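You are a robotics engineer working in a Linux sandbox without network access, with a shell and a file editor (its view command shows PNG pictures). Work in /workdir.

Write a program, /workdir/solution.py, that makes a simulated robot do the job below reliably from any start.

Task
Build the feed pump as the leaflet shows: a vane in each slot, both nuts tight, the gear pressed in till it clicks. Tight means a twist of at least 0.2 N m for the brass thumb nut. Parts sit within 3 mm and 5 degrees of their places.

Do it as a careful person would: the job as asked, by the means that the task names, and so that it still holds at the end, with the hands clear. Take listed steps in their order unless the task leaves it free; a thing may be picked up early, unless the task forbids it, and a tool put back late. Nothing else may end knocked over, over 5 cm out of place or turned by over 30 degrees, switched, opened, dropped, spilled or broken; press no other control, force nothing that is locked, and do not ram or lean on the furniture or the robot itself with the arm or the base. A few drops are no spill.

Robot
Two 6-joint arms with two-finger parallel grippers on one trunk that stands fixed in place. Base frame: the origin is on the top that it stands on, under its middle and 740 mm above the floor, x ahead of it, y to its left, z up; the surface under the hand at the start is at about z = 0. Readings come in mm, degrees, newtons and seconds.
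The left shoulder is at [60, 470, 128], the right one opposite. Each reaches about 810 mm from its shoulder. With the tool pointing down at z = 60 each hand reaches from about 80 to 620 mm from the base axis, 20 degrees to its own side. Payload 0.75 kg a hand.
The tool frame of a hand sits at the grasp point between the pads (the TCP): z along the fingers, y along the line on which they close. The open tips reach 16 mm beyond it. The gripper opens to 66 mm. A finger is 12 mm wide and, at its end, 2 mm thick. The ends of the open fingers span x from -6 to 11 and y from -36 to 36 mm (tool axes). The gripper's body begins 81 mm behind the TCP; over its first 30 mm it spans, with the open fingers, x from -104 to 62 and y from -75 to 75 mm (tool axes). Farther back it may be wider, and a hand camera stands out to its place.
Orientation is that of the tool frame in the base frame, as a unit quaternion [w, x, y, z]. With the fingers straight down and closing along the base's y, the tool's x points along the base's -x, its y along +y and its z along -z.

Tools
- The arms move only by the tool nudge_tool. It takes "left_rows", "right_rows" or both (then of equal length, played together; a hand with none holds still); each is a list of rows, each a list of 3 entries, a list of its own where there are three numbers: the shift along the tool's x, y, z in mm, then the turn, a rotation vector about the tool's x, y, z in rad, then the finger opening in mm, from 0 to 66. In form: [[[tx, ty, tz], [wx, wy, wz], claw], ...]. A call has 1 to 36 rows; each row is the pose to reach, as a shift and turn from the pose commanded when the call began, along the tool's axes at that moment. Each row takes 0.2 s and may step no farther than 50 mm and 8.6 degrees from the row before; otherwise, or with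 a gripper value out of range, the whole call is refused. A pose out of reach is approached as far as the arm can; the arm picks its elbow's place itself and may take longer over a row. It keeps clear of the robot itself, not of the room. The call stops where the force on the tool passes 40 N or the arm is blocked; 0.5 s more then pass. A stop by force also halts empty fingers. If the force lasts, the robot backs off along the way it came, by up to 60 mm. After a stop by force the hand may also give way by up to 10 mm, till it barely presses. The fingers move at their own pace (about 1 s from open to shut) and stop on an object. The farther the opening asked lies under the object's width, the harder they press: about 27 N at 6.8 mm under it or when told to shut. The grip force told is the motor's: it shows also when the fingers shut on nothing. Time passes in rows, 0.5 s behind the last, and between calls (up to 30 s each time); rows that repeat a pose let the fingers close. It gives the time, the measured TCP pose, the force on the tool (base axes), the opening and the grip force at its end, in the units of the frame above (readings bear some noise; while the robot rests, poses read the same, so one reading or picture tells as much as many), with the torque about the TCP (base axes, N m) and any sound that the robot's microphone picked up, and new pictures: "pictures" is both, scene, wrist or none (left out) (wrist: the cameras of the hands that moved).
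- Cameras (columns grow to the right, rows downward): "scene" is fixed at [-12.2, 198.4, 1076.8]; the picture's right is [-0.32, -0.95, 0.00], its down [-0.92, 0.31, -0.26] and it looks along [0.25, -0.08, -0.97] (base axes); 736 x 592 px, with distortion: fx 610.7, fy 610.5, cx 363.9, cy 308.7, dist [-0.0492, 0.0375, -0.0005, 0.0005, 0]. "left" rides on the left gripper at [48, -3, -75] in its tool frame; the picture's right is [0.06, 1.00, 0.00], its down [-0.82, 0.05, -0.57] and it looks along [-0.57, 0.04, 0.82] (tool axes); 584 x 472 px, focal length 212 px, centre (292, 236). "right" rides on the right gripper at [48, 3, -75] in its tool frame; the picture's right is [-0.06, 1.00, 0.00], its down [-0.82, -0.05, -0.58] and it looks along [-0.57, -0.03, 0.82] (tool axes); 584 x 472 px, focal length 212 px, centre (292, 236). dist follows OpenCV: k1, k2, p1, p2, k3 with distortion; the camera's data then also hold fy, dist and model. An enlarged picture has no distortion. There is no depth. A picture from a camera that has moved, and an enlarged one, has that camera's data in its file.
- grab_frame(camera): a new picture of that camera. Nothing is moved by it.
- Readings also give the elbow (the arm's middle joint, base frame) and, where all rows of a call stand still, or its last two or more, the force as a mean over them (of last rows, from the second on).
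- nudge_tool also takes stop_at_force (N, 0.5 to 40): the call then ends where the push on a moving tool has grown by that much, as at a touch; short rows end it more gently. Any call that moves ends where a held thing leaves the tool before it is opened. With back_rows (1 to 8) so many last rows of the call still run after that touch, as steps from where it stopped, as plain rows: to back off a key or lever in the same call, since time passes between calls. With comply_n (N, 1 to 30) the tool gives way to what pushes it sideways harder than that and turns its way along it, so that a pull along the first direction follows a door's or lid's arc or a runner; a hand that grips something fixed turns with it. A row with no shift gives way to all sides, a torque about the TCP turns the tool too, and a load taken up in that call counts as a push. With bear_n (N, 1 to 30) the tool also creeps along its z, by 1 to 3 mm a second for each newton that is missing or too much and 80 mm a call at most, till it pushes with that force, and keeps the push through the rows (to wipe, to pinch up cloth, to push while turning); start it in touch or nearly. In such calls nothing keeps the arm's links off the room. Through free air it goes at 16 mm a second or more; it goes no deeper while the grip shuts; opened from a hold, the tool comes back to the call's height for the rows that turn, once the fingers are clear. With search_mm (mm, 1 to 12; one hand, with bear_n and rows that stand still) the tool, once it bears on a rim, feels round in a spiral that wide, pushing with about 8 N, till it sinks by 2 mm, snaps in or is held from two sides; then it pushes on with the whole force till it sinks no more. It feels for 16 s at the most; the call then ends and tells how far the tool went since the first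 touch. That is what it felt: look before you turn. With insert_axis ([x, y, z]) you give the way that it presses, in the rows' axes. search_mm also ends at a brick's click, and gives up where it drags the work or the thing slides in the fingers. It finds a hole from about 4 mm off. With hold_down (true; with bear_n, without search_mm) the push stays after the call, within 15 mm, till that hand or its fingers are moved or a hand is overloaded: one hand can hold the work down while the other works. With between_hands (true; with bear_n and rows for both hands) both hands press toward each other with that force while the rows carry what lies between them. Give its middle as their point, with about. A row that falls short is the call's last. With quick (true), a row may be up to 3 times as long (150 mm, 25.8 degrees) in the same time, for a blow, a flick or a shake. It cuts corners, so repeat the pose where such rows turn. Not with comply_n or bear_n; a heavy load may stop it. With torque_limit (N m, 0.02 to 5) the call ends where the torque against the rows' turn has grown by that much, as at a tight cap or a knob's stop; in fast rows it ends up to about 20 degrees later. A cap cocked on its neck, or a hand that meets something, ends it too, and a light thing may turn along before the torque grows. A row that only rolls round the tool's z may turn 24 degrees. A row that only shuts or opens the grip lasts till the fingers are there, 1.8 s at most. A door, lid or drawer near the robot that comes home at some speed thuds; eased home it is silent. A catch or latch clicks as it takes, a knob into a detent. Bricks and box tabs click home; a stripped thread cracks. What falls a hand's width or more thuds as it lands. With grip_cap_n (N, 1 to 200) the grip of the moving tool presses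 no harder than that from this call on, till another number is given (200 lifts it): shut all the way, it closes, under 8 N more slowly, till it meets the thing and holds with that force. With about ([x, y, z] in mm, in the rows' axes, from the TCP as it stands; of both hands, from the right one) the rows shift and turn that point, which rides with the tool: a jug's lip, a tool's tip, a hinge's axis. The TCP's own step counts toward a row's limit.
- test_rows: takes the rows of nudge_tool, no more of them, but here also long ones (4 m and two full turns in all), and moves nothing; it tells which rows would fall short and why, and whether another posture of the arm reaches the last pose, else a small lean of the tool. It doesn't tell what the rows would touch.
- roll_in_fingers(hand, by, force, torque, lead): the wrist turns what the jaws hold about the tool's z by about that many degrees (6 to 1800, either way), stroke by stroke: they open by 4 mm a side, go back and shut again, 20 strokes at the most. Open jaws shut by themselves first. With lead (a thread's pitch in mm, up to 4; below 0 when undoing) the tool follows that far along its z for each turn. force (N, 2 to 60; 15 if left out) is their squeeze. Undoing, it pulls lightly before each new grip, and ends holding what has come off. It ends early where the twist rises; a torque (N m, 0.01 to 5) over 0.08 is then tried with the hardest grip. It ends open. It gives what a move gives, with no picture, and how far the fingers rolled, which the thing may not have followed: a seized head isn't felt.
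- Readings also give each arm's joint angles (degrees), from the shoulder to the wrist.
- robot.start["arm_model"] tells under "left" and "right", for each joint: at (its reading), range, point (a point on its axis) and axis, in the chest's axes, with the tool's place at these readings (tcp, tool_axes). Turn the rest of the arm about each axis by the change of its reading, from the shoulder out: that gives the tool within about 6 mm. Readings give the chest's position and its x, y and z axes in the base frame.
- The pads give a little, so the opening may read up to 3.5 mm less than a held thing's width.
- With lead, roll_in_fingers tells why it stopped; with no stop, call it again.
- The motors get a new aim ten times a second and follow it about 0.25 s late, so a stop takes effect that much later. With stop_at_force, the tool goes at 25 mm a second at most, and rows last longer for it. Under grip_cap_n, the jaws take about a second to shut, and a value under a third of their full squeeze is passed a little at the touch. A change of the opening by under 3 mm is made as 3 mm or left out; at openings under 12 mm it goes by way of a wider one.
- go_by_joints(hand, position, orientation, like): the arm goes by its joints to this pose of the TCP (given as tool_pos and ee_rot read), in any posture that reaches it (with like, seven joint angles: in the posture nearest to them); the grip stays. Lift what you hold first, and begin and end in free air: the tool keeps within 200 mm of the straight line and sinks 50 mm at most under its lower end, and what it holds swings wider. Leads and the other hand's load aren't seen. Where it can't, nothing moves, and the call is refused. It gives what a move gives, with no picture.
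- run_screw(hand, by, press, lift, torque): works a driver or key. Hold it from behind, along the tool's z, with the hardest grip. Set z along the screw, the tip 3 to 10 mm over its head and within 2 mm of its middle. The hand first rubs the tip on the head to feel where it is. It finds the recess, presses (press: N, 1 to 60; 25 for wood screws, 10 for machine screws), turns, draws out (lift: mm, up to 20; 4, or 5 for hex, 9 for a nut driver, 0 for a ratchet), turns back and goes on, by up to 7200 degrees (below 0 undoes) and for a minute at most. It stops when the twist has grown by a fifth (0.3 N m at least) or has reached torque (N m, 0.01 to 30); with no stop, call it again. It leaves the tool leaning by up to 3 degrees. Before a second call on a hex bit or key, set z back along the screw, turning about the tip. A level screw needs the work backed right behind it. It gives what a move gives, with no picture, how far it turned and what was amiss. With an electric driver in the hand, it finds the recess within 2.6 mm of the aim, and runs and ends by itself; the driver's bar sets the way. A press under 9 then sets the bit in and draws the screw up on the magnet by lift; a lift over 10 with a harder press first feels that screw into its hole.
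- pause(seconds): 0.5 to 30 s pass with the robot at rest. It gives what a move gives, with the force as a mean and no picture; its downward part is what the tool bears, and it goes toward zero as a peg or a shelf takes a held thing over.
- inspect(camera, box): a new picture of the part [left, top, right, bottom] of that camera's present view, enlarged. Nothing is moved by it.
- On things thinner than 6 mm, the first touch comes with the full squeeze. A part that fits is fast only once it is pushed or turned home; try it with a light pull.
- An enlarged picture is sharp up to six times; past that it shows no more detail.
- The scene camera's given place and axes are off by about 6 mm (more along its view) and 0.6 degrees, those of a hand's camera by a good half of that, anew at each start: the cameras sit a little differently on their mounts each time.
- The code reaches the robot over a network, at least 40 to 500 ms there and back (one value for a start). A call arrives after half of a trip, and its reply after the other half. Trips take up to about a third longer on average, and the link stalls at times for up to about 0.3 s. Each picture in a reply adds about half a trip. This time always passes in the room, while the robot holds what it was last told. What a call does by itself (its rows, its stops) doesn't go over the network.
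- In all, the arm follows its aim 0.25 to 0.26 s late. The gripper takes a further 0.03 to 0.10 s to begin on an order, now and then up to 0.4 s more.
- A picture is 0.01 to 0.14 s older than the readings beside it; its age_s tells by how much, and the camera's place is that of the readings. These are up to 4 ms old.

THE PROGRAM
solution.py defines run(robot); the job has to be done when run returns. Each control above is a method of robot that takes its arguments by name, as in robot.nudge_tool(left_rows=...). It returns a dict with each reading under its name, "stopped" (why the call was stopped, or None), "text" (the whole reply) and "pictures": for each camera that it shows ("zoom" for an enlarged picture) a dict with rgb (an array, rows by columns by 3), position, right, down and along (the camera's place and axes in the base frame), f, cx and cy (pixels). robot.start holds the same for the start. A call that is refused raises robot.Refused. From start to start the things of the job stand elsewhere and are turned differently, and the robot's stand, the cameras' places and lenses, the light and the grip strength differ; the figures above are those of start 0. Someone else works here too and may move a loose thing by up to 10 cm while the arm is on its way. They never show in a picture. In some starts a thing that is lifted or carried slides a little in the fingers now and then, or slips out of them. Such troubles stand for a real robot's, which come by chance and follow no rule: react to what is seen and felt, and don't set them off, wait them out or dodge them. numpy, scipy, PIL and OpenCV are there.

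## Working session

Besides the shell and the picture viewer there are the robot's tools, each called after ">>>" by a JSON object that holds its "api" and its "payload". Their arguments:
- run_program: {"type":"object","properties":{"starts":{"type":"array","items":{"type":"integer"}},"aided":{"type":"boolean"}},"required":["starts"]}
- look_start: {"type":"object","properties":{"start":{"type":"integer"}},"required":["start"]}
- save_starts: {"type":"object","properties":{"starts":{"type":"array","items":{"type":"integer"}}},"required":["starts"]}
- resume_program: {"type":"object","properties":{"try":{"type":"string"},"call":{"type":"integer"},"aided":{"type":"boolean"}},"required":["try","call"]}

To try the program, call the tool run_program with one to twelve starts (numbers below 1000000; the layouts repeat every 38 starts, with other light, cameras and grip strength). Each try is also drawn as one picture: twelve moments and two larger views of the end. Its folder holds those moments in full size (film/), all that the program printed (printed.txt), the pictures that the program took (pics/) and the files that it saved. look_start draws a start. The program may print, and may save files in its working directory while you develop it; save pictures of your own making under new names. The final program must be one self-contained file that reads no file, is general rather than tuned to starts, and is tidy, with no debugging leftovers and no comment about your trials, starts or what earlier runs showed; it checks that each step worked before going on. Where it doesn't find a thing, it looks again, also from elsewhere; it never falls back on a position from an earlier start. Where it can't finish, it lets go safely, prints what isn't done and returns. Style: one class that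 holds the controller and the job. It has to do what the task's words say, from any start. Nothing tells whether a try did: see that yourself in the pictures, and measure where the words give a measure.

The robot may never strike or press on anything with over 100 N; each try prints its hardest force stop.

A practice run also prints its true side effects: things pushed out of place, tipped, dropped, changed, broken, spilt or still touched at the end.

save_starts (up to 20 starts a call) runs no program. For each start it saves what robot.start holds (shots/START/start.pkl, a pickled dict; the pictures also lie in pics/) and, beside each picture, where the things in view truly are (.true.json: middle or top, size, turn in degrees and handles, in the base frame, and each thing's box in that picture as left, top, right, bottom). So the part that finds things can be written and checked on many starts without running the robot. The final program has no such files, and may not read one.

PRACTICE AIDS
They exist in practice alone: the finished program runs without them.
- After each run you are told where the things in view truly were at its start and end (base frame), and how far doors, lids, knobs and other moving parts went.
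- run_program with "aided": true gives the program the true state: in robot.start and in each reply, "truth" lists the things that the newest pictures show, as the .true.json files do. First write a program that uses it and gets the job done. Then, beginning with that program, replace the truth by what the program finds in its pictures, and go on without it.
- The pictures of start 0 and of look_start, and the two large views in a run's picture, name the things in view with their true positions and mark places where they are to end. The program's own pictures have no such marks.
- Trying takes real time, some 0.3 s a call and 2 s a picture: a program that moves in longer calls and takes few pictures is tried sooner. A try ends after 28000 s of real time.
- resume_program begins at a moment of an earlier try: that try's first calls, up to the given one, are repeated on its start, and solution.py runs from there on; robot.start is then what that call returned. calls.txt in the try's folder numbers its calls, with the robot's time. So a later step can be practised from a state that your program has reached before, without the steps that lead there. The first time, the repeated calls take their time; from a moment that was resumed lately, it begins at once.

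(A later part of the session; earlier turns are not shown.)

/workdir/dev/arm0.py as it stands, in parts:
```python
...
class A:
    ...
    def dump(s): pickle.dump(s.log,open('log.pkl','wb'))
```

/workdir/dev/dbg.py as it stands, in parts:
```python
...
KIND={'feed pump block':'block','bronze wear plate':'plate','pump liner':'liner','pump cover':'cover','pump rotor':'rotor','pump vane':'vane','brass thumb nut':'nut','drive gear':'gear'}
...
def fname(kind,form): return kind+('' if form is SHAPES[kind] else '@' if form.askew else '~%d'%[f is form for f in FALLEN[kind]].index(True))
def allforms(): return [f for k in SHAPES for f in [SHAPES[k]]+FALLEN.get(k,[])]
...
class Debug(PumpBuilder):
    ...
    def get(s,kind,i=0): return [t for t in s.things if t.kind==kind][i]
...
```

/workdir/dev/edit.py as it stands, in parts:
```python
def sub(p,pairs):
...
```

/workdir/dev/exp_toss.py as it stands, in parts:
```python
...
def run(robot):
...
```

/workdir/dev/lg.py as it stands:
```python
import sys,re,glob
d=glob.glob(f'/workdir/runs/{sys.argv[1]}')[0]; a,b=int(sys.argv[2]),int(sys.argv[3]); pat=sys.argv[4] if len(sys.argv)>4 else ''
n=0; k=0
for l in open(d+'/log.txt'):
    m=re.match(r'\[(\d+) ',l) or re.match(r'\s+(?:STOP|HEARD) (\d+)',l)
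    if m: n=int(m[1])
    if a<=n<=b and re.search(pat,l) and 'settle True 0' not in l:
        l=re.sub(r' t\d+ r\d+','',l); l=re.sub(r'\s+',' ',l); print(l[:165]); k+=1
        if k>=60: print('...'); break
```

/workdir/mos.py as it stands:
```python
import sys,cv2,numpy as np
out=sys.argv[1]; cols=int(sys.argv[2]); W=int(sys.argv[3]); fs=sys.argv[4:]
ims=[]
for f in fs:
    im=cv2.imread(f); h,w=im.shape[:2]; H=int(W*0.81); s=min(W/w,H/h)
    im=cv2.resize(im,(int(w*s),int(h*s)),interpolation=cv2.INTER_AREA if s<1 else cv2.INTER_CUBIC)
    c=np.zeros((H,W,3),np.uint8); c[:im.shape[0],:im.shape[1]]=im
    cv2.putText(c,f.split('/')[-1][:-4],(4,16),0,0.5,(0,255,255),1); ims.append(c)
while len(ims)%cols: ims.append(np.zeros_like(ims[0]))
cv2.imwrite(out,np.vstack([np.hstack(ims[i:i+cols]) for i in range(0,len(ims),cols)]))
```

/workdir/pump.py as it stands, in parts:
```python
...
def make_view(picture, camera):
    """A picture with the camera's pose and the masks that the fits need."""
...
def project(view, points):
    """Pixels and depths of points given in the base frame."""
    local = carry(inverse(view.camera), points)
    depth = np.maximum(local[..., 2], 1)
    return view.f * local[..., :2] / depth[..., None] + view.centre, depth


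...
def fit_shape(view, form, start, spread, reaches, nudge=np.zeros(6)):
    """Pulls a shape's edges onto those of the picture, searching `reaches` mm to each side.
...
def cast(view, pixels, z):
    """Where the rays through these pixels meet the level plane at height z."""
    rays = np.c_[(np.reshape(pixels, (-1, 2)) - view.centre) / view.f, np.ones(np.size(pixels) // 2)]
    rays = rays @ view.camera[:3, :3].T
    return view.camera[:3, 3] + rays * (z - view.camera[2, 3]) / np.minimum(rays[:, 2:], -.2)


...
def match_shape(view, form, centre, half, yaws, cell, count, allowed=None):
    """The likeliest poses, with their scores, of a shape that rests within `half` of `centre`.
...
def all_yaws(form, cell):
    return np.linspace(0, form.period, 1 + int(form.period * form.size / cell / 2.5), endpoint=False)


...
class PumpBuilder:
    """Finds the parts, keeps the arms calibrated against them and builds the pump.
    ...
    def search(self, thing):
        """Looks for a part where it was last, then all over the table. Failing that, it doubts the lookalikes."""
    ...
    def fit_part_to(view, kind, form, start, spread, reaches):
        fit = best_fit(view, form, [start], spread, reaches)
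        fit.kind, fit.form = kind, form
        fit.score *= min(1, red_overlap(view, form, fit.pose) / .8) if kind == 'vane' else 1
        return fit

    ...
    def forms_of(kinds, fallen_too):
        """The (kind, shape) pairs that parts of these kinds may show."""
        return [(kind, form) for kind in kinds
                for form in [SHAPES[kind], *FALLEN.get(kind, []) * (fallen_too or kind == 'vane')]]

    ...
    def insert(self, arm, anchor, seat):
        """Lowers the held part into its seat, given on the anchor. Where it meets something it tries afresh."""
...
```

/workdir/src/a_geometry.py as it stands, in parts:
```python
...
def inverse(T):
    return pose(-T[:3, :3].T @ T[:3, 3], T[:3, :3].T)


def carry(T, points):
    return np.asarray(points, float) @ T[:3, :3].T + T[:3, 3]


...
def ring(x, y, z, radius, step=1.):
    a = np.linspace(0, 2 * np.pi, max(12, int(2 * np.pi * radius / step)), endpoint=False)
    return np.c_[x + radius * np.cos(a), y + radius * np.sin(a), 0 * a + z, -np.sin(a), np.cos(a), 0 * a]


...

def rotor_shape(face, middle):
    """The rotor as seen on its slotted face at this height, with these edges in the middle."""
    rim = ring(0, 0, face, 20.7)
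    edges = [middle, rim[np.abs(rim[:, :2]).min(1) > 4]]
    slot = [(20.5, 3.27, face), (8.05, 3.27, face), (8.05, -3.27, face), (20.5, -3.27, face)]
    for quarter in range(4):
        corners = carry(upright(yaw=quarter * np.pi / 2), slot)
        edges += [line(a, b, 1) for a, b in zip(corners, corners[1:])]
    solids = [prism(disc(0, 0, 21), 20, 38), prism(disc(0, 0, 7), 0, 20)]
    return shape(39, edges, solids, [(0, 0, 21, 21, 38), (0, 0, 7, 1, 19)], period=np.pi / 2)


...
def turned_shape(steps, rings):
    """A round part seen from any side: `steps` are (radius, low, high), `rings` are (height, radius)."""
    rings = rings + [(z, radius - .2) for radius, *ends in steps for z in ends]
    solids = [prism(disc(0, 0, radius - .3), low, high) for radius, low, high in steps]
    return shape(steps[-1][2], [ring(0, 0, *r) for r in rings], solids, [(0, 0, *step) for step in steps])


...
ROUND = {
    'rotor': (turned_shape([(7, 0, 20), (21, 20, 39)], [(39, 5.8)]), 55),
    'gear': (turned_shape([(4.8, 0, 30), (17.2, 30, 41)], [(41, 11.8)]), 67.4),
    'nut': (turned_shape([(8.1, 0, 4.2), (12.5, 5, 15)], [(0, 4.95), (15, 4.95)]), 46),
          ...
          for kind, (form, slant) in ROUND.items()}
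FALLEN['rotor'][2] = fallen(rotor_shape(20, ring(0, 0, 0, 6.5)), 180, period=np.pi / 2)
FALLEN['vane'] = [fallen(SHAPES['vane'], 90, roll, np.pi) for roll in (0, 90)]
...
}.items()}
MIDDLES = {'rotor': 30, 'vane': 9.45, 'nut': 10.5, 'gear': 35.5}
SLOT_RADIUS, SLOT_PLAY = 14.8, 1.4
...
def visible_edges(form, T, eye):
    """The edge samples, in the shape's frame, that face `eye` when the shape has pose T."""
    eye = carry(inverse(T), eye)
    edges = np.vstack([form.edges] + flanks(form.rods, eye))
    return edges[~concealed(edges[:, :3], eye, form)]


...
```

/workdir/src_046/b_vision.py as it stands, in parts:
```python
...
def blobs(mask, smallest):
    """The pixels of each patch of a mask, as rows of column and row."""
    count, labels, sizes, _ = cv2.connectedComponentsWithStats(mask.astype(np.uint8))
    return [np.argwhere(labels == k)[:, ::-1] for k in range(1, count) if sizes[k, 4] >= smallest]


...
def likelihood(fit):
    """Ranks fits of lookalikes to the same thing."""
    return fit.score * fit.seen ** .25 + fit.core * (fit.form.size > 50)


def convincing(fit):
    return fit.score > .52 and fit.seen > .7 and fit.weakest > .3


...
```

View /tmp/m.png

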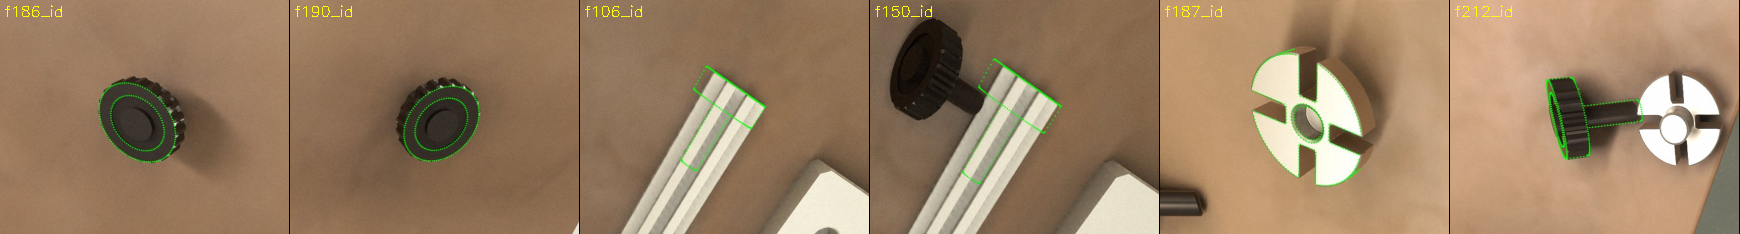

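```bash
cd /workdir && python dev/lg.py 047_start211 250 266 | cut -c1-200 | grep -v -E "settle|lower"
```

```text
 HEARD 251 nudge_tool heard: thud 
[255] TOSSED nut ([101.0, 219.0, 8.0], 0) 
[257] sight l rotor~2 True #123 score 0.71 seen 0.92 inn [ 2.45 0.91 14.9 -0.2 0.53 0.03] at [36.4 54.9 0.2 11.2] 
[257] finds l #124 ['nut~1 0.69 a0.63', 'nut 0.70 a1.00'] 
[258] ident nut -> nut~1 #125 ['nut~1 0.69/0.41', 'nut 0.39/0.35', 'nut~0 0.39/0.35'] seen 1.00 [363. 240. 14.] 
[258] enter nut True new [ 0.03 -0.04 1.46 0.17 0.12 0. ] 
[259] ident nut -> nut #126 ['nut 0.85/0.82', 'nut~2 0.41/0.40', 'nut~0 0.26/0.20'] seen 1.00 [108. 221. -2.] 
[259] enter nut True new [ 0. 0. -2.36 0.33 -0.18 0. ] 
[259] LOOKED nut~1 
[261] finds l #127 [] 
[261] LOOKED False 
[263] sight l rotor~2 True #128 score 0.71 seen 1.00 inn [ 2.67 2.01 11.82 0.09 0.1 0.1 ] at [36.4 54.7 0.2 11.2] 
[263] finds l #129 ['nut~1 0.68 a0.63', 'nut~1 0.48 a0.64'] 
[264] ident nut -> nut~1 #130 ['nut~1 0.71/0.47', 'nut~0 0.45/0.38', 'rotor~0 0.43/0.13'] seen 1.00 [363. 240. 13.] 
[264] enter nut True new [ 0.07 -0.11 0.87 0.49 0.34 0. ] 
[265] ident nut -> None #131 ['gear~0 0.37/0.06', 'gear~1 0.28/0.14', 'nut~0 0.28/0.18'] seen 1.00 [257. 98. -2.] 
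[265] LOOKED nut~1 
[265] CHECKPOINT 08 
[265] STEP toss 
```

```bash
cd /workdir && python - <<'E'
import sys; sys.path.insert(0,'dev')
from edit import sub
sub('src/a_geometry.py',[
("rotor_shape(20, ring(0, 0, 0, 6.5)), 180","rotor_shape(20, ring(0, 0, 0, 6.5), ring(0, 0, 38.5, 20.8)), 180"),
("def rotor_shape(face, middle):","def rotor_shape(face, *rings):"),
("with these edges in the middle.","with these further edges."),
("edges = [middle, rim","edges = [*rings, rim"),
])
E
bash dev/build.sh
cat > dev/t_flip.py <<'E'
import glob,re,json,pickle,sys,os
sys.path.insert(0,'/workdir/dev')
from dbg import *
pump.best_fit=_f=sys.modules['dbg']._fit
from multiprocessing import Pool
cv2.setNumThreads(1)
def load(p):
    d=pickle.load(open(p,'rb')); rgb=cv2.imdecode(d['png'],1)
    v=make_view(dict(rgb=rgb,f=d['f'],cx=d['centre'][0]+.5,cy=d['centre'][1]+.5),d['camera'])
    v.free=np.unpackbits(d['free'])[:v.free.size].reshape(v.free.shape); return d,v
def label(d):
    c=[(np.linalg.norm(d['seen'][:2,3]-t['centre'][:2]),KIND[t['name']],t['tilt']) for t in d['truth'] if KIND.get(t['name']) in('rotor','nut','gear')]
    m=min(c) if c else (999,)
    if m[0]>55: return 'none'
    t=m[2]; slant={'rotor':55,'gear':66,'nut':44}[m[1]]
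    return m[1]+('' if t<6 else '~2' if t>174 else '~1' if abs(t-90)<6 else '~0' if abs(t-slant)<7 else '@')+('?' if m[0]>25 else '')
def one(p):
    d,view=load(p); form0=allforms()[d['form']]; seen=d['seen']; spread=d['spread']; out={}
    middle=project(view,carry(seen@inverse(form0.rest),(0,0,form0.top)))[0]
    for kind,form in PumpBuilder.forms_of(('rotor','nut','gear'),True):
        if ONLY and fname(kind,form) not in ONLY: continue
        cell,centre=.2+form.size/45,cast(view,middle,form.top)[0]*(1,1,0)
        T=match_shape(view,form,centre,(13,13),all_yaws(form,cell),cell,1)[0][1]
        f=PumpBuilder.fit_part_to(view,kind,form,T,spread,(1.5,.7)); out[fname(kind,form)]=(f.score,f.weakest,f.seen,f.pose,f.core)
    return p,label(d),out
ONLY=sys.argv[1:]
if __name__=='__main__':
    ps=[p for p in sorted(glob.glob('/workdir/runs/04[7-9]_*/id_*.pkl')) if pickle.load(open(p,'rb'))['kind'] in('rotor','nut','gear')]
    R=Pool(2).map(one,ps,4)
    if ONLY:
        old=pickle.load(open('/tmp/flipfits.pkl','rb'))
        R=[(p,l,{**o[2],**f}) for (p,l,f),o in zip(R,old)]
    pickle.dump(R,open('/tmp/flipfits.pkl','wb')); print(len(R))
E
ls runs/047_*/id_*.pkl | wc -l; time timeout 570 python dev/t_flip.py
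```

```text
1494
1393
real	7m53.890s
user	15m29.506s
sys	0m5.629s
```

```bash
cd /workdir && cat > dev/a_flip.py <<'E'
import pickle,numpy as np
from collections import defaultdict,Counter
R=pickle.load(open('/tmp/flipfits.pkl','rb'))
G=defaultdict(list)
for p,l,f in R: G[l].append((p,f))
def q(x): return ' '.join(f'{v:.2f}' for v in np.percentile(x,[0,10,50,90,100]))
for l in sorted(G):
    g=G[l]; k=l.rstrip('?')
    if l.endswith('?') or k not in g[0][1]: print(l,len(g)); continue
    s=[f[k][0] for p,f in g]; w=[f[k][1] for p,f in g]; m=[f[k][0]-max(v[0] for n,v in f.items() if n!=k) for p,f in g]
    print(f'{l:8s} n{len(g):4d} score {q(s)} | weakest {q(w)} | margin {q(m)}',Counter(max(f,key=lambda n:f[n][0]) for p,f in g).most_common(3))
print('false:')
x=sorted([(min(v[0]-.1,v[1]),round(v[0],2),round(v[1],2),n,p[-24:]) for p,f in G['none'] for n,v in f.items() if v[2]>.7],reverse=True)
for r in x[:25]: print(r[1:])
E
python dev/a_flip.py
```

```text
gear     n  34 score 0.18 0.21 0.62 0.69 0.82 | weakest 0.07 0.16 0.57 0.66 0.72 | margin -0.18 -0.13 0.29 0.37 0.42 [('gear', 23), ('nut~1', 6), ('gear~1', 2)]
gear? 9
gear~0   n  25 score 0.23 0.47 0.56 0.60 0.64 | weakest 0.18 0.38 0.49 0.55 0.62 | margin -0.09 0.07 0.19 0.26 0.30 [('gear~0', 23), ('nut~1', 1), ('nut~2', 1)]
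gear~0? 21
gear~1   n  10 score 0.54 0.54 0.56 0.59 0.60 | weakest 0.50 0.50 0.52 0.54 0.55 | margin -0.04 0.03 0.17 0.22 0.27 [('gear~1', 9), ('nut~1', 1)]
gear~1? 5
gear~2   n  76 score 0.47 0.50 0.58 0.69 0.72 | weakest 0.41 0.46 0.54 0.66 0.69 | margin 0.14 0.22 0.30 0.40 0.47 [('gear~2', 76)]
gear~2? 3
none 696
nut      n 126 score 0.15 0.64 0.78 0.83 0.87 | weakest 0.04 0.60 0.75 0.80 0.85 | margin -0.26 0.09 0.22 0.39 0.45 [('nut', 124), ('gear~0', 1), ('gear', 1)]
nut? 11
nut@ 5
nut~0    n  21 score 0.68 0.71 0.74 0.77 0.79 | weakest 0.41 0.47 0.57 0.63 0.65 | margin 0.06 0.25 0.37 0.45 0.50 [('nut~0', 21)]
nut~1    n  35 score 0.42 0.58 0.65 0.72 0.76 | weakest 0.10 0.42 0.47 0.55 0.68 | margin -0.03 0.10 0.24 0.33 0.44 [('nut~1', 34), ('gear~1', 1)]
nut~1? 4
nut~2    n 147 score 0.51 0.63 0.72 0.76 0.80 | weakest 0.48 0.56 0.64 0.70 0.73 | margin -0.11 0.07 0.17 0.26 0.36 [('nut~2', 143), ('nut', 4)]
nut~2? 5
rotor    n   9 score 0.67 0.68 0.78 0.83 0.84 | weakest 0.59 0.62 0.72 0.79 0.79 | margin 0.08 0.11 0.16 0.18 0.19 [('rotor', 9)]
rotor? 5
rotor~0  n   5 score 0.15 0.29 0.57 0.58 0.59 | weakest 0.06 0.22 0.52 0.53 0.53 | margin -0.08 0.01 0.24 0.28 0.29 [('rotor~0', 4), ('gear', 1)]
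rotor~0? 1
rotor~1  n   7 score 0.35 0.37 0.60 0.61 0.62 | weakest 0.23 0.24 0.53 0.57 0.59 | margin 0.08 0.09 0.32 0.33 0.35 [('rotor~1', 7)]
rotor~1? 7
rotor~2  n 108 score 0.13 0.53 0.62 0.72 0.77 | weakest 0.06 0.46 0.54 0.65 0.73 | margin -0.37 0.03 0.10 0.23 0.48 [('rotor~2', 101), ('nut~1', 3), ('gear~0', 3)]
rotor~2? 18
false:
(np.float64(0.6), np.float64(0.58), 'gear~1', '047_start207/id_0174.pkl')
(np.float64(0.6), np.float64(0.59), 'gear~1', '047_start217/id_0435.pkl')
(np.float64(0.57), np.float64(0.45), 'gear~1', '047_start211/id_0223.pkl')
(np.float64(0.51), np.float64(0.48), 'gear~1', '047_start211/id_0479.pkl')
(np.float64(0.5), np.float64(0.42), 'gear~1', '047_start211/id_0477.pkl')
(np.float64(0.5), np.float64(0.39), 'gear~1', '047_start208/id_0290.pkl')
(np.float64(0.48), np.float64(0.46), 'nut~1', '047_start217/id_0435.pkl')
(np.float64(0.48), np.float64(0.44), 'gear~1', '047_start217/id_0681.pkl')
(np.float64(0.47), np.float64(0.43), 'rotor~1', '047_start208/id_0290.pkl')
(np.float64(0.47), np.float64(0.43), 'gear~1', '047_start211/id_0497.pkl')
(np.float64(0.45), np.float64(0.42), 'rotor~1', '047_start207/id_0174.pkl')
(np.float64(0.45), np.float64(0.41), 'nut~1', '047_start211/id_0091.pkl')
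(np.float64(0.45), np.float64(0.41), 'gear~0', '047_start218/id_0079.pkl')
(np.float64(0.44), np.float64(0.41), 'rotor~1', '047_start211/id_0223.pkl')
(np.float64(0.44), np.float64(0.39), 'gear~1', '047_start211/id_0234.pkl')
(np.float64(0.44), np.float64(0.4), 'rotor~1', '047_start207/id_0177.pkl')
(np.float64(0.44), np.float64(0.32), 'nut~1', '047_start214/id_0382.pkl')
(np.float64(0.5), np.float64(0.31), 'nut~1', '047_start213/id_0132.pkl')
(np.float64(0.65), np.float64(0.31), 'nut~1', '047_start211/id_0144.pkl')
(np.float64(0.43), np.float64(0.31), 'rotor~1', '047_start217/id_0435.pkl')
(np.float64(0.41), np.float64(0.36), 'rotor~1', '047_start211/id_0477.pkl')
(np.float64(0.4), np.float64(0.37), 'rotor~1', '047_start211/id_0479.pkl')
(np.float64(0.41), np.float64(0.3), 'gear~1', '047_start211/id_0500.pkl')
(np.float64(0.39), np.float64(0.31), 'gear~1', '047_start211/id_0157.pkl')
(np.float64(0.39), np.float64(0.35), 'nut~1', '047_start211/id_0871.pkl')
```

```bash
cd /workdir && python - <<'E'
import pickle,numpy as np,cv2,subprocess
R=pickle.load(open('/tmp/flipfits.pkl','rb'))
for k in('nut','rotor','gear'):
    for l in (k,k+'~2'):
        d=sorted(f[k+'~2'][0]-f[k][0] for p,ll,f in R if ll==l and max(f[k][0],f[k+'~2'][0])>.45)
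        print(l,np.round(d[:8],2),np.round(d[-8:],2))
fs=[]
for p,l,f in R:
    if l in('gear','rotor~2','rotor~0','gear~0','nut') and f[l][0]<.4:
        d=pickle.load(open(p,'rb')); n=f'/tmp/x_{len(fs):02d}_{l}.png'; cv2.imwrite(n,cv2.imdecode(d['png'],1)[...,::-1]); fs.append(n)
subprocess.run(['python','/workdir/mos.py','/tmp/m.png','6','290']+fs[:24]); print(len(fs))
E
```

```text
nut [-0.6  -0.56 -0.55 -0.51 -0.51 -0.45 -0.44 -0.42] [-0.2  -0.2  -0.18 -0.18 -0.16 -0.16 -0.14 -0.13]
nut~2 [-0.11 -0.03 -0.01 -0.01  0.02  0.02  0.03  0.03] [0.35 0.35 0.35 0.36 0.36 0.36 0.37 0.4 ]
rotor [-0.19 -0.18 -0.16 -0.16 -0.16 -0.16 -0.13 -0.12] [-0.18 -0.16 -0.16 -0.16 -0.16 -0.13 -0.12 -0.08]
rotor~2 [0.02 0.02 0.02 0.03 0.03 0.04 0.04 0.05] [0.38 0.41 0.41 0.43 0.45 0.49 0.52 0.53]
gear [-0.54 -0.49 -0.49 -0.47 -0.47 -0.47 -0.46 -0.46] [-0.4  -0.39 -0.39 -0.39 -0.38 -0.36 -0.36 -0.36]
gear~2 [0.24 0.25 0.26 0.26 0.26 0.26 0.26 0.27] [0.47 0.48 0.48 0.49 0.5  0.5  0.5  0.53]
23
```

View /tmp/m.png

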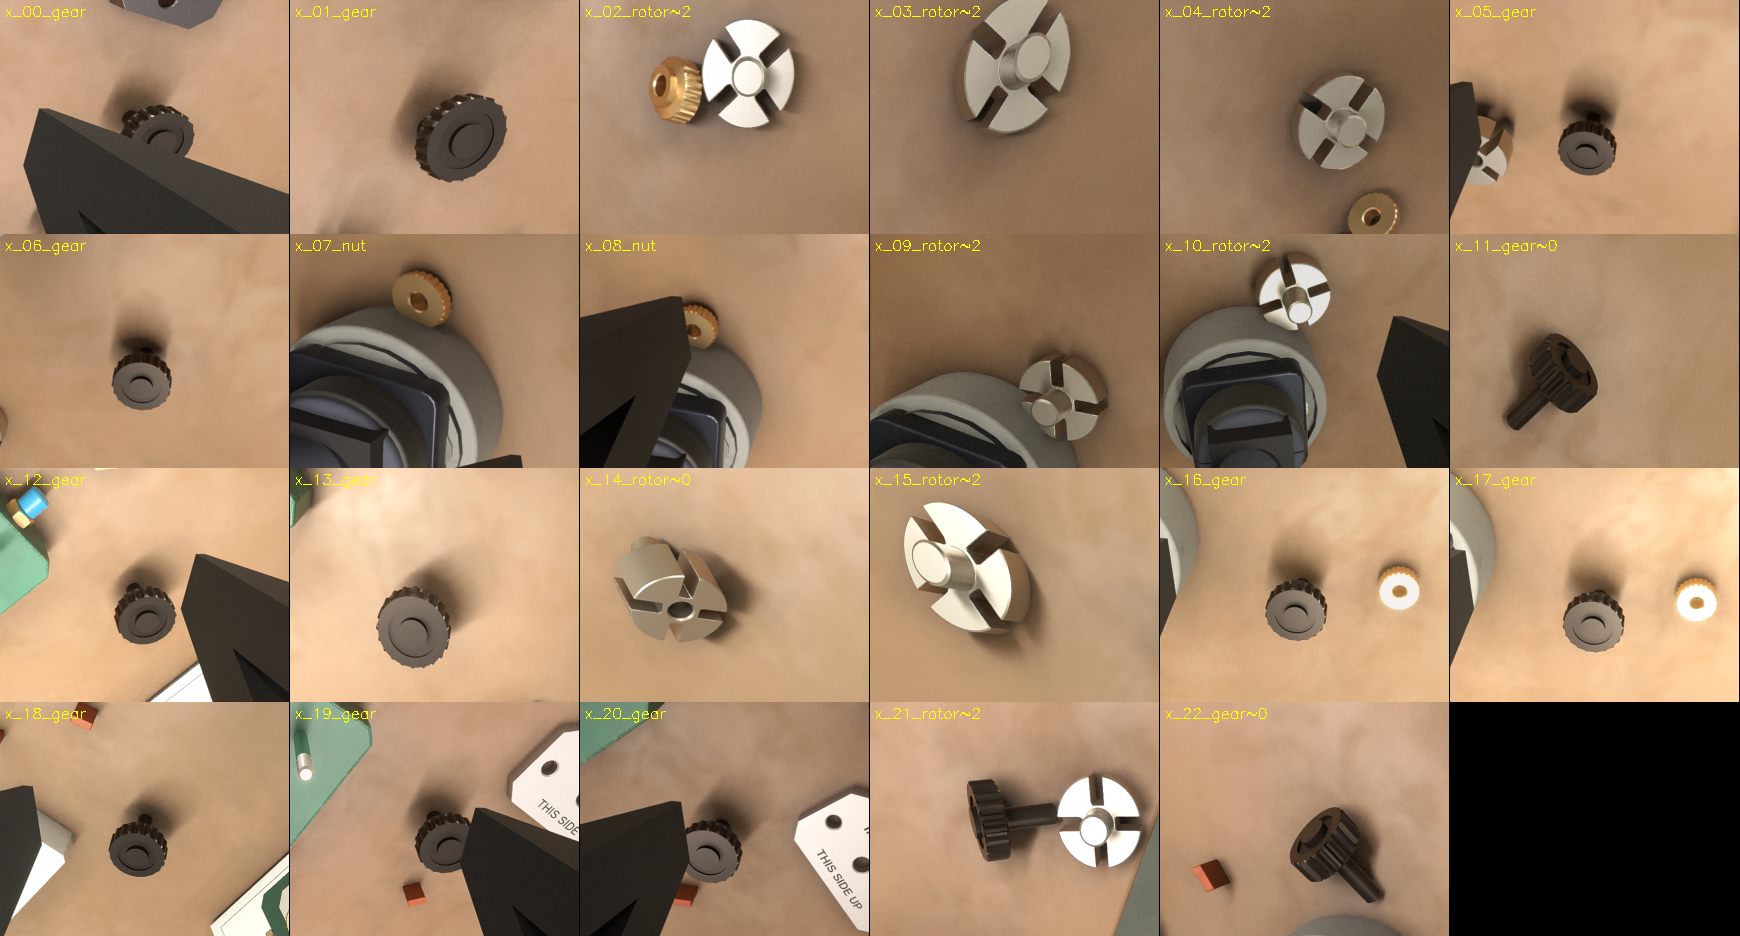

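```bash
cd /workdir && python - <<'E'
import glob,re,numpy as np
from collections import defaultdict
G=defaultdict(list); N=defaultdict(list)
for L in sorted(glob.glob('runs/047_*/log.txt')):
    for l in open(L):
        if 'RESULT' in l: print(l.strip()[:150]); break
        m=re.search(r"ident (\w+) -> (\S+) #\d+ \['(\S+) ([\d.]+)/([\d.]+)'.*seen (\S+)",l)
        if m: (N if m[2]=='None' else G)[m[3]].append((float(m[4]),float(m[5]),float(m[6])))
for k,v in G.items(): v=np.array(v); print(k,len(v),'score',np.sort(v[:,0])[:5],'weakest',np.sort(v[:,1])[:5])
for k,v in N.items(): print('rej',k,len(v),sorted(v)[::-1][:6])
E
```

```text
[70 t110 r106] RESULT layout 17 err 7.3 8.7
[69 t117 r110] RESULT layout 18 err 7.1 12.0
[67 t99 r104] RESULT layout 21 err 11.3 16.7
[67 t119 r108] RESULT layout 23 err 3.7 5.5
[72 t103 r108] RESULT layout 24 err 5.3 7.1
[66 t99 r97] RESULT layout 25 err 9.8 14.4
[72 t104 r108] RESULT layout 27 err 5.1 7.2
[66 t103 r100] RESULT layout 28 err 6.0 10.1
liner 8 score [0.63 0.64 0.65 0.74 0.74] weakest [0.6  0.6  0.63 0.66 0.67]
cover 8 score [0.63 0.68 0.71 0.74 0.75] weakest [0.58 0.63 0.67 0.69 0.71]
block 8 score [0.6  0.66 0.69 0.7  0.71] weakest [0.56 0.6  0.6  0.61 0.62]
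rotor 8 score [0.67 0.75 0.76 0.78 0.8 ] weakest [0.62 0.68 0.72 0.72 0.72]
plate 8 score [0.67 0.68 0.7  0.71 0.74] weakest [0.52 0.57 0.59 0.62 0.66]
gear 8 score [0.6  0.61 0.61 0.64 0.65] weakest [0.52 0.55 0.57 0.57 0.58]
vane 38 score [0.72 0.76 0.77 0.77 0.78] weakest [0.64 0.69 0.7  0.71 0.71]
nut 22 score [0.61 0.65 0.66 0.67 0.67] weakest [0.56 0.6  0.6  0.62 0.62]
rej vane~0 5 [(0.19, 0.33, 1.0), (0.01, 0.29, 1.0), (0.0, 0.31, 1.0), (0.0, 0.24, 1.0), (0.0, 0.24, 1.0)]
rej nut 19 [(0.79, 0.66, 0.46), (0.76, 0.72, 1.0), (0.71, 0.65, 0.66), (0.62, 0.57, 1.0), (0.41, 0.29, 1.0), (0.39, 0.32, 1.0)]
rej gear 5 [(0.39, 0.36, 1.0), (0.36, 0.33, 1.0), (0.28, 0.24, 1.0), (0.27, 0.2, 0.77), (0.24, 0.13, 0.74)]
rej vane~1 17 [(0.63, 0.28, 0.68), (0.49, 0.12, 0.69), (0.41, 0.36, 1.0), (0.4, 0.5, 1.0), (0.39, 0.35, 1.0), (0.39, 0.22, 1.0)]
rej vane 7 [(0.86, 0.84, 0.87), (0.85, 0.79, 1.0), (0.8, 0.72, 0.76), (0.5, 0.47, 1.0), (0.37, 0.4, 1.0), (0.13, 0.07, 1.0)]
rej liner 1 [(0.46, 0.36, 1.0)]
rej rotor 2 [(0.68, 0.59, 0.78), (0.2, 0.11, 0.77)]
rej plate 1 [(0.77, 0.69, 0.86)]
```

```bash
cd /workdir && cat > dev/v_flip.py <<'E'
import sys; a=sys.argv[1:]; sys.argv=sys.argv[:1]
sys.path.insert(0,'/workdir/dev')
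from t_flip import *
R=pickle.load(open('/tmp/flipfits.pkl','rb')); forms={fname(k,f):f for k,f in PumpBuilder.forms_of(('rotor','nut','gear'),True)}
cells=[]
for name in a:
    g=sorted([(f[name][0],p,f[name][3]) for p,l,f in R if l==name and f[name][0]>.4],key=lambda x:x[0])
    for s,p,T in (g[0],g[len(g)//4],g[-1]):
        d,v=load(p); P=carry(T,visible_edges(forms[name],T,v.camera[:3,3])[:,:3]); px=project(v,P)[0]; c=(px.min(0)+px.max(0))/2; h=np.ptp(px,axis=0).max()*.62; k=450/(2*h)
        M=np.array([[k,0,225-k*c[0]],[0,k,225-k*c[1]]]); im=cv2.warpAffine(v.rgb,M,(450,450),flags=cv2.INTER_CUBIC)
        im=(255*(im/255.)**.6).astype(np.uint8)
        for q in px@M[:,:2].T+M[:,2]: cv2.circle(im,(int(q[0]*16),int(q[1]*16)),18,(0,255,0),-1,cv2.LINE_AA,4)
        cv2.putText(im,f'{name} {s:.2f}',(5,20),0,.7,(255,255,0),2); cells.append(im)
while len(cells)%3: cells.append(0*cells[0])
cv2.imwrite('/tmp/m.png',np.vstack([np.hstack(cells[i:i+3]) for i in range(0,len(cells),3)])[...,::-1])
E
python dev/v_flip.py gear~2 gear~0 gear~1
```

```text
(no output)
```

View /tmp/m.png

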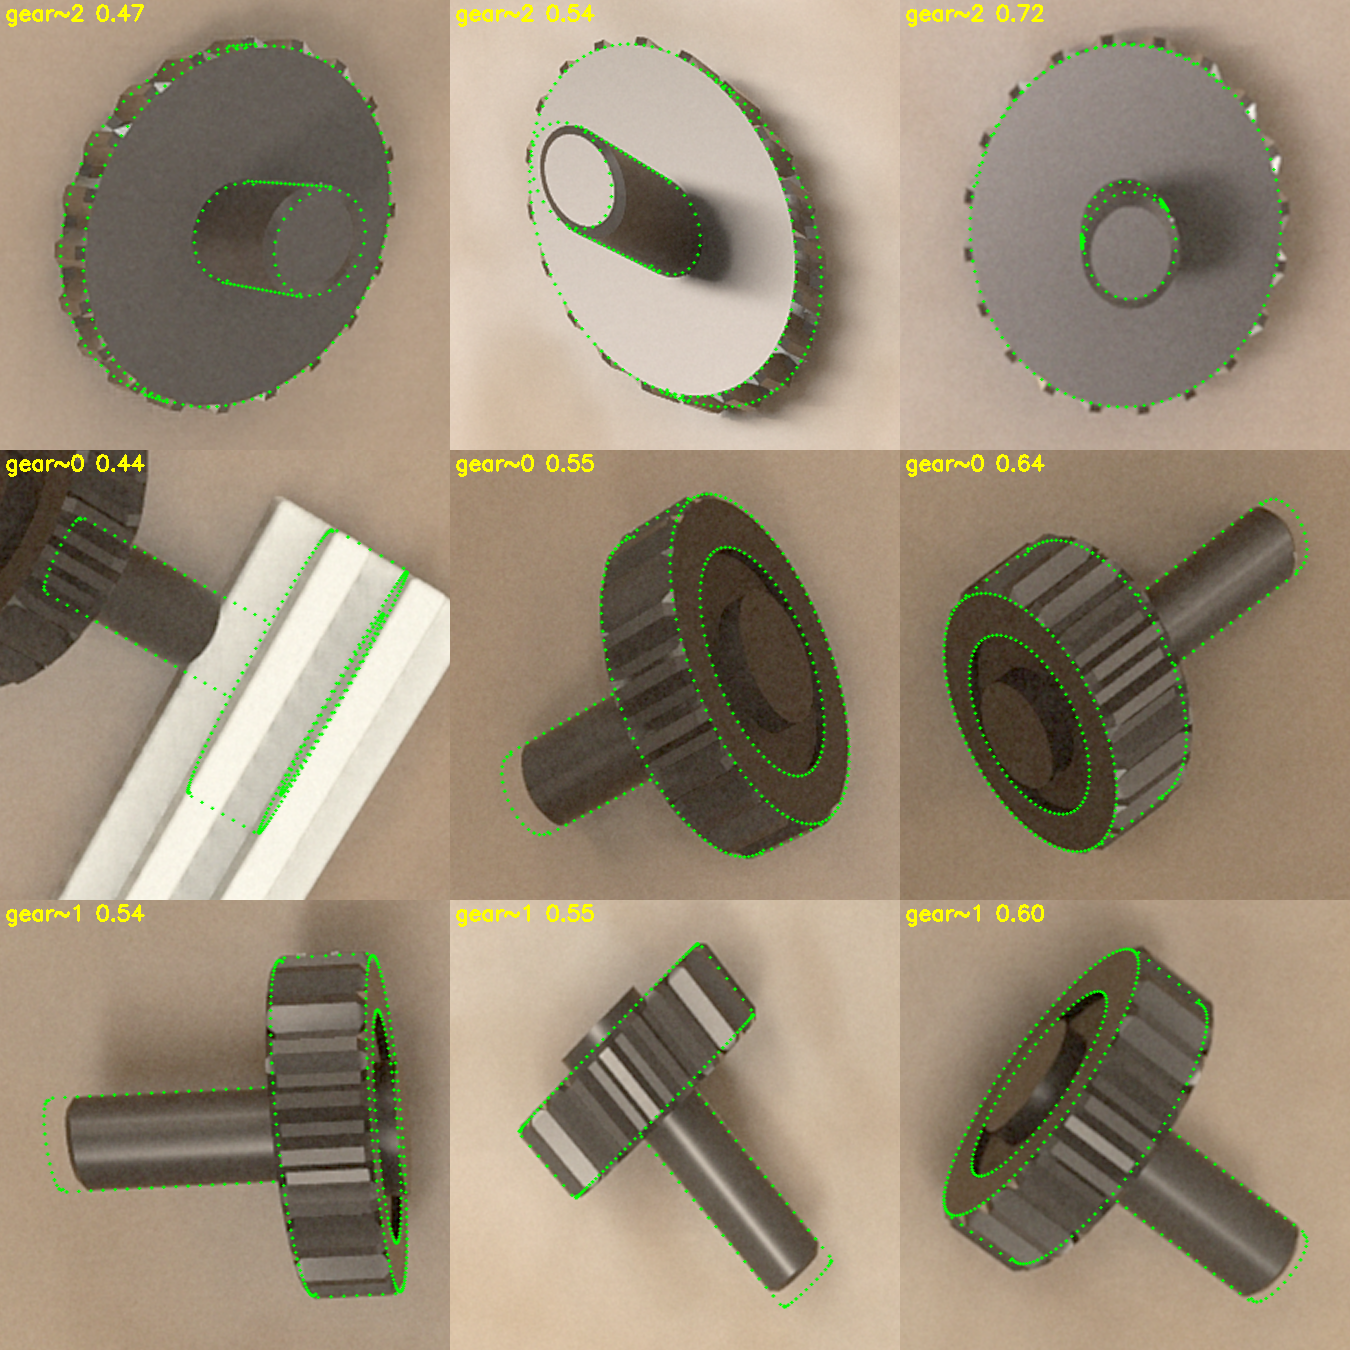

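```bash
cd /workdir && cat > dev/o_flip.py <<'E'
import sys; a=sys.argv[1:]; sys.argv=sys.argv[:1]
sys.path.insert(0,'/workdir/dev')
from t_flip import *
R=pickle.load(open('/tmp/flipfits.pkl','rb')); kind=a[0]
S=[]
for name in (kind+'~0',kind+'~1',kind+'~2')[:2 if kind=='rotor' else 3]:
    g=[(p,f[name][3]) for p,l,f in R if l.rstrip('?')==name and f[name][0]>.46 and f[name][2]>.95]
    for p,T in g[::max(1,len(g)//12)]:
        d,v=load(p); S.append((name,v,T,d['spread']))
print(len(S))
make={'gear':lambda p:turned_shape([(p[0],0,p[1]),(p[2],p[1],p[3])],[(p[3],p[4])]+[(42,p[5])]*HUB),
 'rotor':lambda p:turned_shape([(p[0],0,p[1]),(p[2],p[1],p[3])],[(p[3],p[4])]),
 'nut':lambda p:turned_shape([(p[0],0,p[1]),(p[2],p[3],p[4])],[(0,p[5]),(p[4],p[5])])}[kind]
p=np.array({'gear':[4.8,28.4,17.2,39.8,11.8,7],'rotor':[7,20,21,39,5.8],'nut':[8.1,4.2,12.5,5,15,4.95]}[kind]); HUB=1
def ev(p):
    f=make(p); out={}
    for name,v,T,sp in S: out.setdefault(name,[]).append(fit_shape(v,f,T,sp,(2,1.2,.7)).score)
    return np.mean([np.mean(x) for x in out.values()]),{k:(round(np.mean(x),2),round(min(x),2)) for k,x in out.items()}
best=ev(p); print(p,best)
for step in (.5,.25):
    for i in range(len(p)):
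        for sg in(1,-1):
            moved=False
            while True:
                q=p.copy(); q[i]+=sg*step; e=ev(q)
                if e[0]>best[0]+.002: p,best,moved=q,e,True
                else: break
            if moved: break
    print(p,best)
if kind=='gear': HUB=0; print('no hub',ev(p))
E
(timeout 550 python dev/o_flip.py gear > /tmp/g.txt 2>&1 &) ; timeout 270 python dev/o_flip.py rotor; timeout 270 python dev/o_flip.py nut; cat /tmp/g.txt
```

```text
15
[ 7.  20.  21.  39.   5.8] (np.float64(0.5686823309177897), {'rotor~0': (np.float64(0.56), np.float64(0.5)), 'rotor~1': (np.float64(0.58), np.float64(0.5))})
[ 7.  20.  21.  39.   6.3] (np.float64(0.5856261555052381), {'rotor~0': (np.float64(0.59), np.float64(0.53)), 'rotor~1': (np.float64(0.58), np.float64(0.5))})
[ 7.   19.75 21.   39.    6.3 ] (np.float64(0.5967830277752975), {'rotor~0': (np.float64(0.61), np.float64(0.53)), 'rotor~1': (np.float64(0.59), np.float64(0.49))})
46
[ 8.1   4.2  12.5   5.   15.    4.95] (np.float64(0.7003620288990108), {'nut~0': (np.float64(0.73), np.float64(0.68)), 'nut~1': (np.float64(0.67), np.float64(0.59)), 'nut~2': (np.float64(0.7), np.float64(0.54))})
[ 8.1   4.2  12.5   5.   15.    4.95] (np.float64(0.7003620288990108), {'nut~0': (np.float64(0.73), np.float64(0.68)), 'nut~1': (np.float64(0.67), np.float64(0.59)), 'nut~2': (np.float64(0.7), np.float64(0.54))})
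[ 8.1   4.2  12.5   5.   15.25  4.95] (np.float64(0.7052060512221511), {'nut~0': (np.float64(0.74), np.float64(0.67)), 'nut~1': (np.float64(0.68), np.float64(0.62)), 'nut~2': (np.float64(0.7), np.float64(0.54))})
41
[ 4.8 28.4 17.2 39.8 11.8  7. ] (np.float64(0.5679994261796931), {'gear~0': (np.float64(0.55), np.float64(0.35)), 'gear~1': (np.float64(0.58), np.float64(0.42)), 'gear~2': (np.float64(0.58), np.float64(0.47))})
[ 4.8 27.9 17.2 39.8 11.8  7. ] (np.float64(0.6106012636464713), {'gear~0': (np.float64(0.62), np.float64(0.35)), 'gear~1': (np.float64(0.63), np.float64(0.32)), 'gear~2': (np.float64(0.58), np.float64(0.47))})
[ 4.8  27.9  16.95 40.05 11.8   7.  ] (np.float64(0.6436665347020673), {'gear~0': (np.float64(0.66), np.float64(0.3)), 'gear~1': (np.float64(0.67), np.float64(0.42)), 'gear~2': (np.float64(0.61), np.float64(0.5))})
no hub (np.float64(0.6325042933748993), {'gear~0': (np.float64(0.65), np.float64(0.25)), 'gear~1': (np.float64(0.64), np.float64(0.39)), 'gear~2': (np.float64(0.61), np.float64(0.5))})
```

```bash
cd /workdir && for d in runs/042_start15* runs/042_start16*; do grep -E "sight . gear|held gear|DIP gear|STEP press" $d/log.txt | sed -E 's/ t[0-9]+ r[0-9]+//; s/score [0-9./]+ //' | cut -c1-130 | tail -7; echo; done
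```

```text
[588] sight l gear True #204 seen 1.00 inn [ 0.42  0.06 -1.09  0.2  -0.22 -0.  ] at [ 199.8 -127.6   -0.     5.4]
[596] held gear True #205 ref change [ 0.12 -0.5   0.45  0.6   0.28 -0.49] w 33.8
[601] held gear True #208  change [ 0.1  -0.1   0.12  0.1  -0.01 -0.07] w 33.8
[605] DIP gear True [ 1.03  0.08 -4.49] r 408 l out -0.58
[613] sight l gear True #215 seen 1.00 inn [ 0.39  0.76  0.15 -0.13 -0.26  0.  ] at [ -3.5  -0.2  43.5 120. ]
[613] STEP press_in
[625] sight l gear True #220 seen 1.00 inn [-0.26 -0.37 -0.18  0.12 -0.43 -0.  ] at [ -3.1  -0.2  43.4 120. ]

[726] sight l gear True #214 seen 1.00 inn [-0.26  0.69 -1.19 -0.17 -0.08  0.  ] at [209.9  19.1   0.   -0.7]
[731] held gear True #215 ref change [-0.4   0.03 -0.04 -0.07  0.57 -0.  ] w 33.9
[736] held gear True #218  change [-0.03  0.08  0.03 -0.11 -0.06  0.  ] w 33.9
[741] DIP gear True [ 1.21  0.87 -6.69] r 347 l out -1.0
[749] sight l gear True #225 seen 1.00 inn [ 0.39  0.48  0.48  0.17 -0.14 -0.  ] at [  -3.3   -0.3   43.5 -150. ]
[749] STEP press_in
[761] sight l gear True #230 seen 1.00 inn [-0.19  0.08 -0.78  0.19 -0.32 -0.  ] at [  -3.1   -0.3   43.5 -150. ]

[626] sight r gear True #221 seen 1.00 inn [-0.02 -0.05 -0.32 -0.04  0.04 -0.  ] at [ 225.7 -142.3    0.    -3.2]
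[634] held gear True #222 ref change [-0.03 -0.01  0.35  0.08  0.21 -0.03] w 33.8
[639] held gear True #225  change [-0.04 -0.03  0.05  0.02  0.02 -0.01] w 33.8
[649] DIP gear True [ 1.56 -0.57 -6.54] r 533 r out -0.64
[657] sight r gear True #232 seen 1.00 inn [-0.87 -0.38  0.7   0.14 -0.17 -0.  ] at [ -2.4   0.3  43.5 150. ]
[657] STEP press_in
[670] sight l gear True #237 seen 1.00 inn [ 0.45  0.51 -0.75 -0.    0.08 -0.  ] at [ -2.8  -0.   43.4 150. ]

[545] sight r gear True #199 seen 1.00 inn [-0.12  0.03 -0.01 -0.12 -0.11  0.  ] at [ 443.2 -261.4    0.     1.7]
[551] held gear True #200 ref change [ 0.09 -0.03  0.02  0.05  0.07 -0.02] w 33.6
[556] held gear True #203  change [ 0.05  0.01 -0.01 -0.01  0.05  0.  ] w 33.6
[565] DIP gear True [ 1.04 -0.16 -5.9 ] r 556 r out -1.0
[573] sight r gear True #210 seen 1.00 inn [ 0.13 -0.99 -0.1  -0.09  0.2   0.  ] at [ -2.2   0.2  43.5 120. ]
[574] STEP press_in
[589] sight l gear True #215 seen 1.00 inn [-0.36  0.89 -0.76  0.01 -0.31  0.  ] at [ -2.6   0.1  43.3 120. ]

[717] sight l gear True #212 seen 1.00 inn [-0.29  0.09  0.09 -0.11  0.04 -0.  ] at [162.1  29.9   0.    1.1]
[721] held gear True #213 ref change [ 0.35 -0.1   0.19  0.04 -0.14 -0.  ] w 34.1
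[726] held gear True #216  change [ 0.07 -0.01 -0.04  0.01  0.02  0.  ] w 34.1
[737] DIP gear True [ 0.74 -0.14 -6.01] r 274 l out -0.94
[745] sight l gear True #223 seen 1.00 inn [-0.23 -0.47  0.58 -0.11  0.14 -0.  ] at [  -3.1    0.4   43.5 -150. ]
[745] STEP press_in
[757] sight l gear True #228 seen 1.00 inn [-0.02  0.1  -0.55 -0.3   0.1  -0.  ] at [  -3.     0.3   43.5 -150. ]

[604] sight l gear True #209 seen 1.00 inn [ 0.12  0.4   0.32 -0.   -0.22  0.  ] at [211.1  18.4   0.    8.8]
[608] held gear True #210 ref change [-0.03 -0.01  0.9   0.02  0.39  0.  ] w 33.8
[613] held gear True #213  change [-0.05 -0.03  0.08  0.04 -0.06 -0.  ] w 33.8
[622] DIP gear True [ 1.02  0.19 -4.95] r 353 l out -0.84
[630] sight l gear True #220 seen 1.00 inn [-0.1  -0.36  0.47  0.03 -0.28  0.  ] at [  -2.8    0.4   43.5 -120. ]
[630] STEP press_in
[641] sight l gear True #225 seen 1.00 inn [ 0.32  0.67 -0.56 -0.21 -0.04 -0.  ] at [  -3.     0.    43.4 -120. ]

[558] sight l gear True #188 seen 1.00 inn [-0.36  0.17  0.17  0.06 -0.04 -0.  ] at [296.8 177.9   0.   -0.4]
[565] held gear True #189 ref change [ 0.15 -0.05  0.32  0.11  0.11 -0.  ] w 33.8
[570] held gear True #192  change [ 0.05  0.04  0.01 -0.08  0.03  0.  ] w 33.8
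[581] DIP gear True [ 1.08  0.24 -9.67] r 456 l out -1.0
[588] sight l gear True #199 seen 1.00 inn [ 0.21 -0.23  1.18 -0.09  0.05 -0.  ] at [  -3.4   -0.2   43.5 -120. ]
[588] STEP press_in
[600] sight r gear True #204 seen 1.00 inn [ 0.15 -0.21 -0.52 -0.15 -0.03  0.  ] at [  -3.5   -0.2   43.5 -120. ]
```

```bash
cd /workdir && python - <<'E'
import sys; sys.path.insert(0,'dev')
from edit import sub
sub('src/a_geometry.py',[
("[(39, 5.8)]), 55)","[(39, 6.2)]), 55)"),
("(turned_shape([(4.8, 0, 30), (17.2, 30, 41)], [(41, 11.8)]), 67.4)","(turned_shape([(4.8, 0, 28), (17, 28, 40)], [(40, 11.8), (42, 7)]), 65)"),
("'gear': 35.5}","'gear': 34}"),
])
sub('src/b_vision.py',[
('''    """Ranks fits of lookalikes to the same thing."""
    return fit.score * fit.seen ** .25 + fit.core * (fit.form.size > 50)
''','''    """Ranks fits of lookalikes to the same thing; a part on its head shows the edges of an upright one, too."""
    return fit.score * fit.seen ** .25 + fit.core * (fit.form.size > 50) + .05 * (fit.form.rest[2, 2] < -.9)
'''),
("fit.score > .52 and fit.seen > .7 and fit.weakest > .3","fit.score > .5 and fit.seen > .7 and fit.weakest > .33"),
("""    count, labels, sizes, _ = cv2.connectedComponentsWithStats(mask.astype(np.uint8))
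    return [np.argwhere(labels == k)[:, ::-1] for k in range(1, count) if sizes[k, 4] >= smallest]""",
"""    labels, sizes = cv2.connectedComponentsWithStats(mask.astype(np.uint8))[1:3]
    return [np.argwhere(labels == k)[:, ::-1] for k in range(1, len(sizes)) if sizes[k, 4] >= smallest]"""),
])
E
bash dev/build.sh; time timeout 570 python dev/t_flip.py gear~0 gear~1 gear~2 rotor~0 rotor~1; python dev/a_flip.py | grep -E "^(gear|rotor)~. | 'gear|'rotor" | head -16; grep -E "TROUBLE" runs/047_*/log.txt | grep -E "hold of" 
```

```text
1393
gear~0   n  25 score 0.20 0.41 0.71 0.76 0.78 | weakest 0.17 0.36 0.60 0.63 0.67 | margin -0.16 0.04 0.35 0.42 0.45 [('gear~0', 22), ('rotor~1', 1), ('nut~1', 1)]
gear~1   n  10 score 0.66 0.67 0.70 0.76 0.77 | weakest 0.54 0.55 0.58 0.67 0.68 | margin 0.08 0.13 0.33 0.42 0.49 [('gear~1', 10)]
gear~2   n  76 score 0.51 0.55 0.61 0.71 0.74 | weakest 0.47 0.52 0.58 0.68 0.72 | margin 0.18 0.27 0.34 0.42 0.50 [('gear~2', 76)]
rotor    n   9 score 0.67 0.68 0.78 0.83 0.84 | weakest 0.59 0.62 0.72 0.79 0.79 | margin 0.08 0.11 0.16 0.18 0.19 [('rotor', 9)]
rotor~0  n   5 score 0.18 0.33 0.59 0.63 0.64 | weakest 0.16 0.30 0.55 0.58 0.59 | margin -0.04 0.04 0.28 0.32 0.32 [('rotor~0', 4), ('gear', 1)]
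rotor~1  n   7 score 0.35 0.39 0.60 0.61 0.62 | weakest 0.24 0.27 0.53 0.57 0.59 | margin 0.01 0.09 0.32 0.34 0.35 [('rotor~1', 7)]
rotor~2  n 108 score 0.13 0.53 0.62 0.72 0.77 | weakest 0.06 0.46 0.54 0.65 0.73 | margin -0.48 0.03 0.10 0.23 0.51 [('rotor~2', 101), ('nut~1', 4), ('gear~0', 2)]
(np.float64(0.57), np.float64(0.55), 'gear~1', '047_start207/id_0174.pkl')
(np.float64(0.52), np.float64(0.43), 'gear~1', '047_start211/id_0223.pkl')
(np.float64(0.49), np.float64(0.45), 'gear~1', '047_start217/id_0435.pkl')
(np.float64(0.48), np.float64(0.43), 'gear~1', '047_start211/id_0479.pkl')
(np.float64(0.48), np.float64(0.43), 'rotor~1', '047_start208/id_0290.pkl')
(np.float64(0.46), np.float64(0.37), 'gear~1', '047_start211/id_0477.pkl')
(np.float64(0.45), np.float64(0.42), 'rotor~1', '047_start207/id_0174.pkl')
(np.float64(0.44), np.float64(0.41), 'rotor~1', '047_start211/id_0223.pkl')
(np.float64(0.44), np.float64(0.4), 'rotor~1', '047_start207/id_0177.pkl')
runs/047_start207/log.txt:[416 t796 r848] TROUBLE RuntimeError('the fingers did not get hold of the nut')
runs/047_start207/log.txt:[427 t814 r861] TROUBLE RuntimeError('the fingers did not get hold of the nut')
runs/047_start211/log.txt:[116 t190 r190] TROUBLE RuntimeError('the fingers did not get hold of the rotor')
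runs/047_start211/log.txt:[421 t785 r802] TROUBLE RuntimeError('the fingers did not get hold of the nut')
runs/047_start211/log.txt:[666 t1272 r1329] TROUBLE RuntimeError('the fingers did not get hold of the nut')
real	3m32.272s
user	6m55.434s
sys	0m4.409s
```

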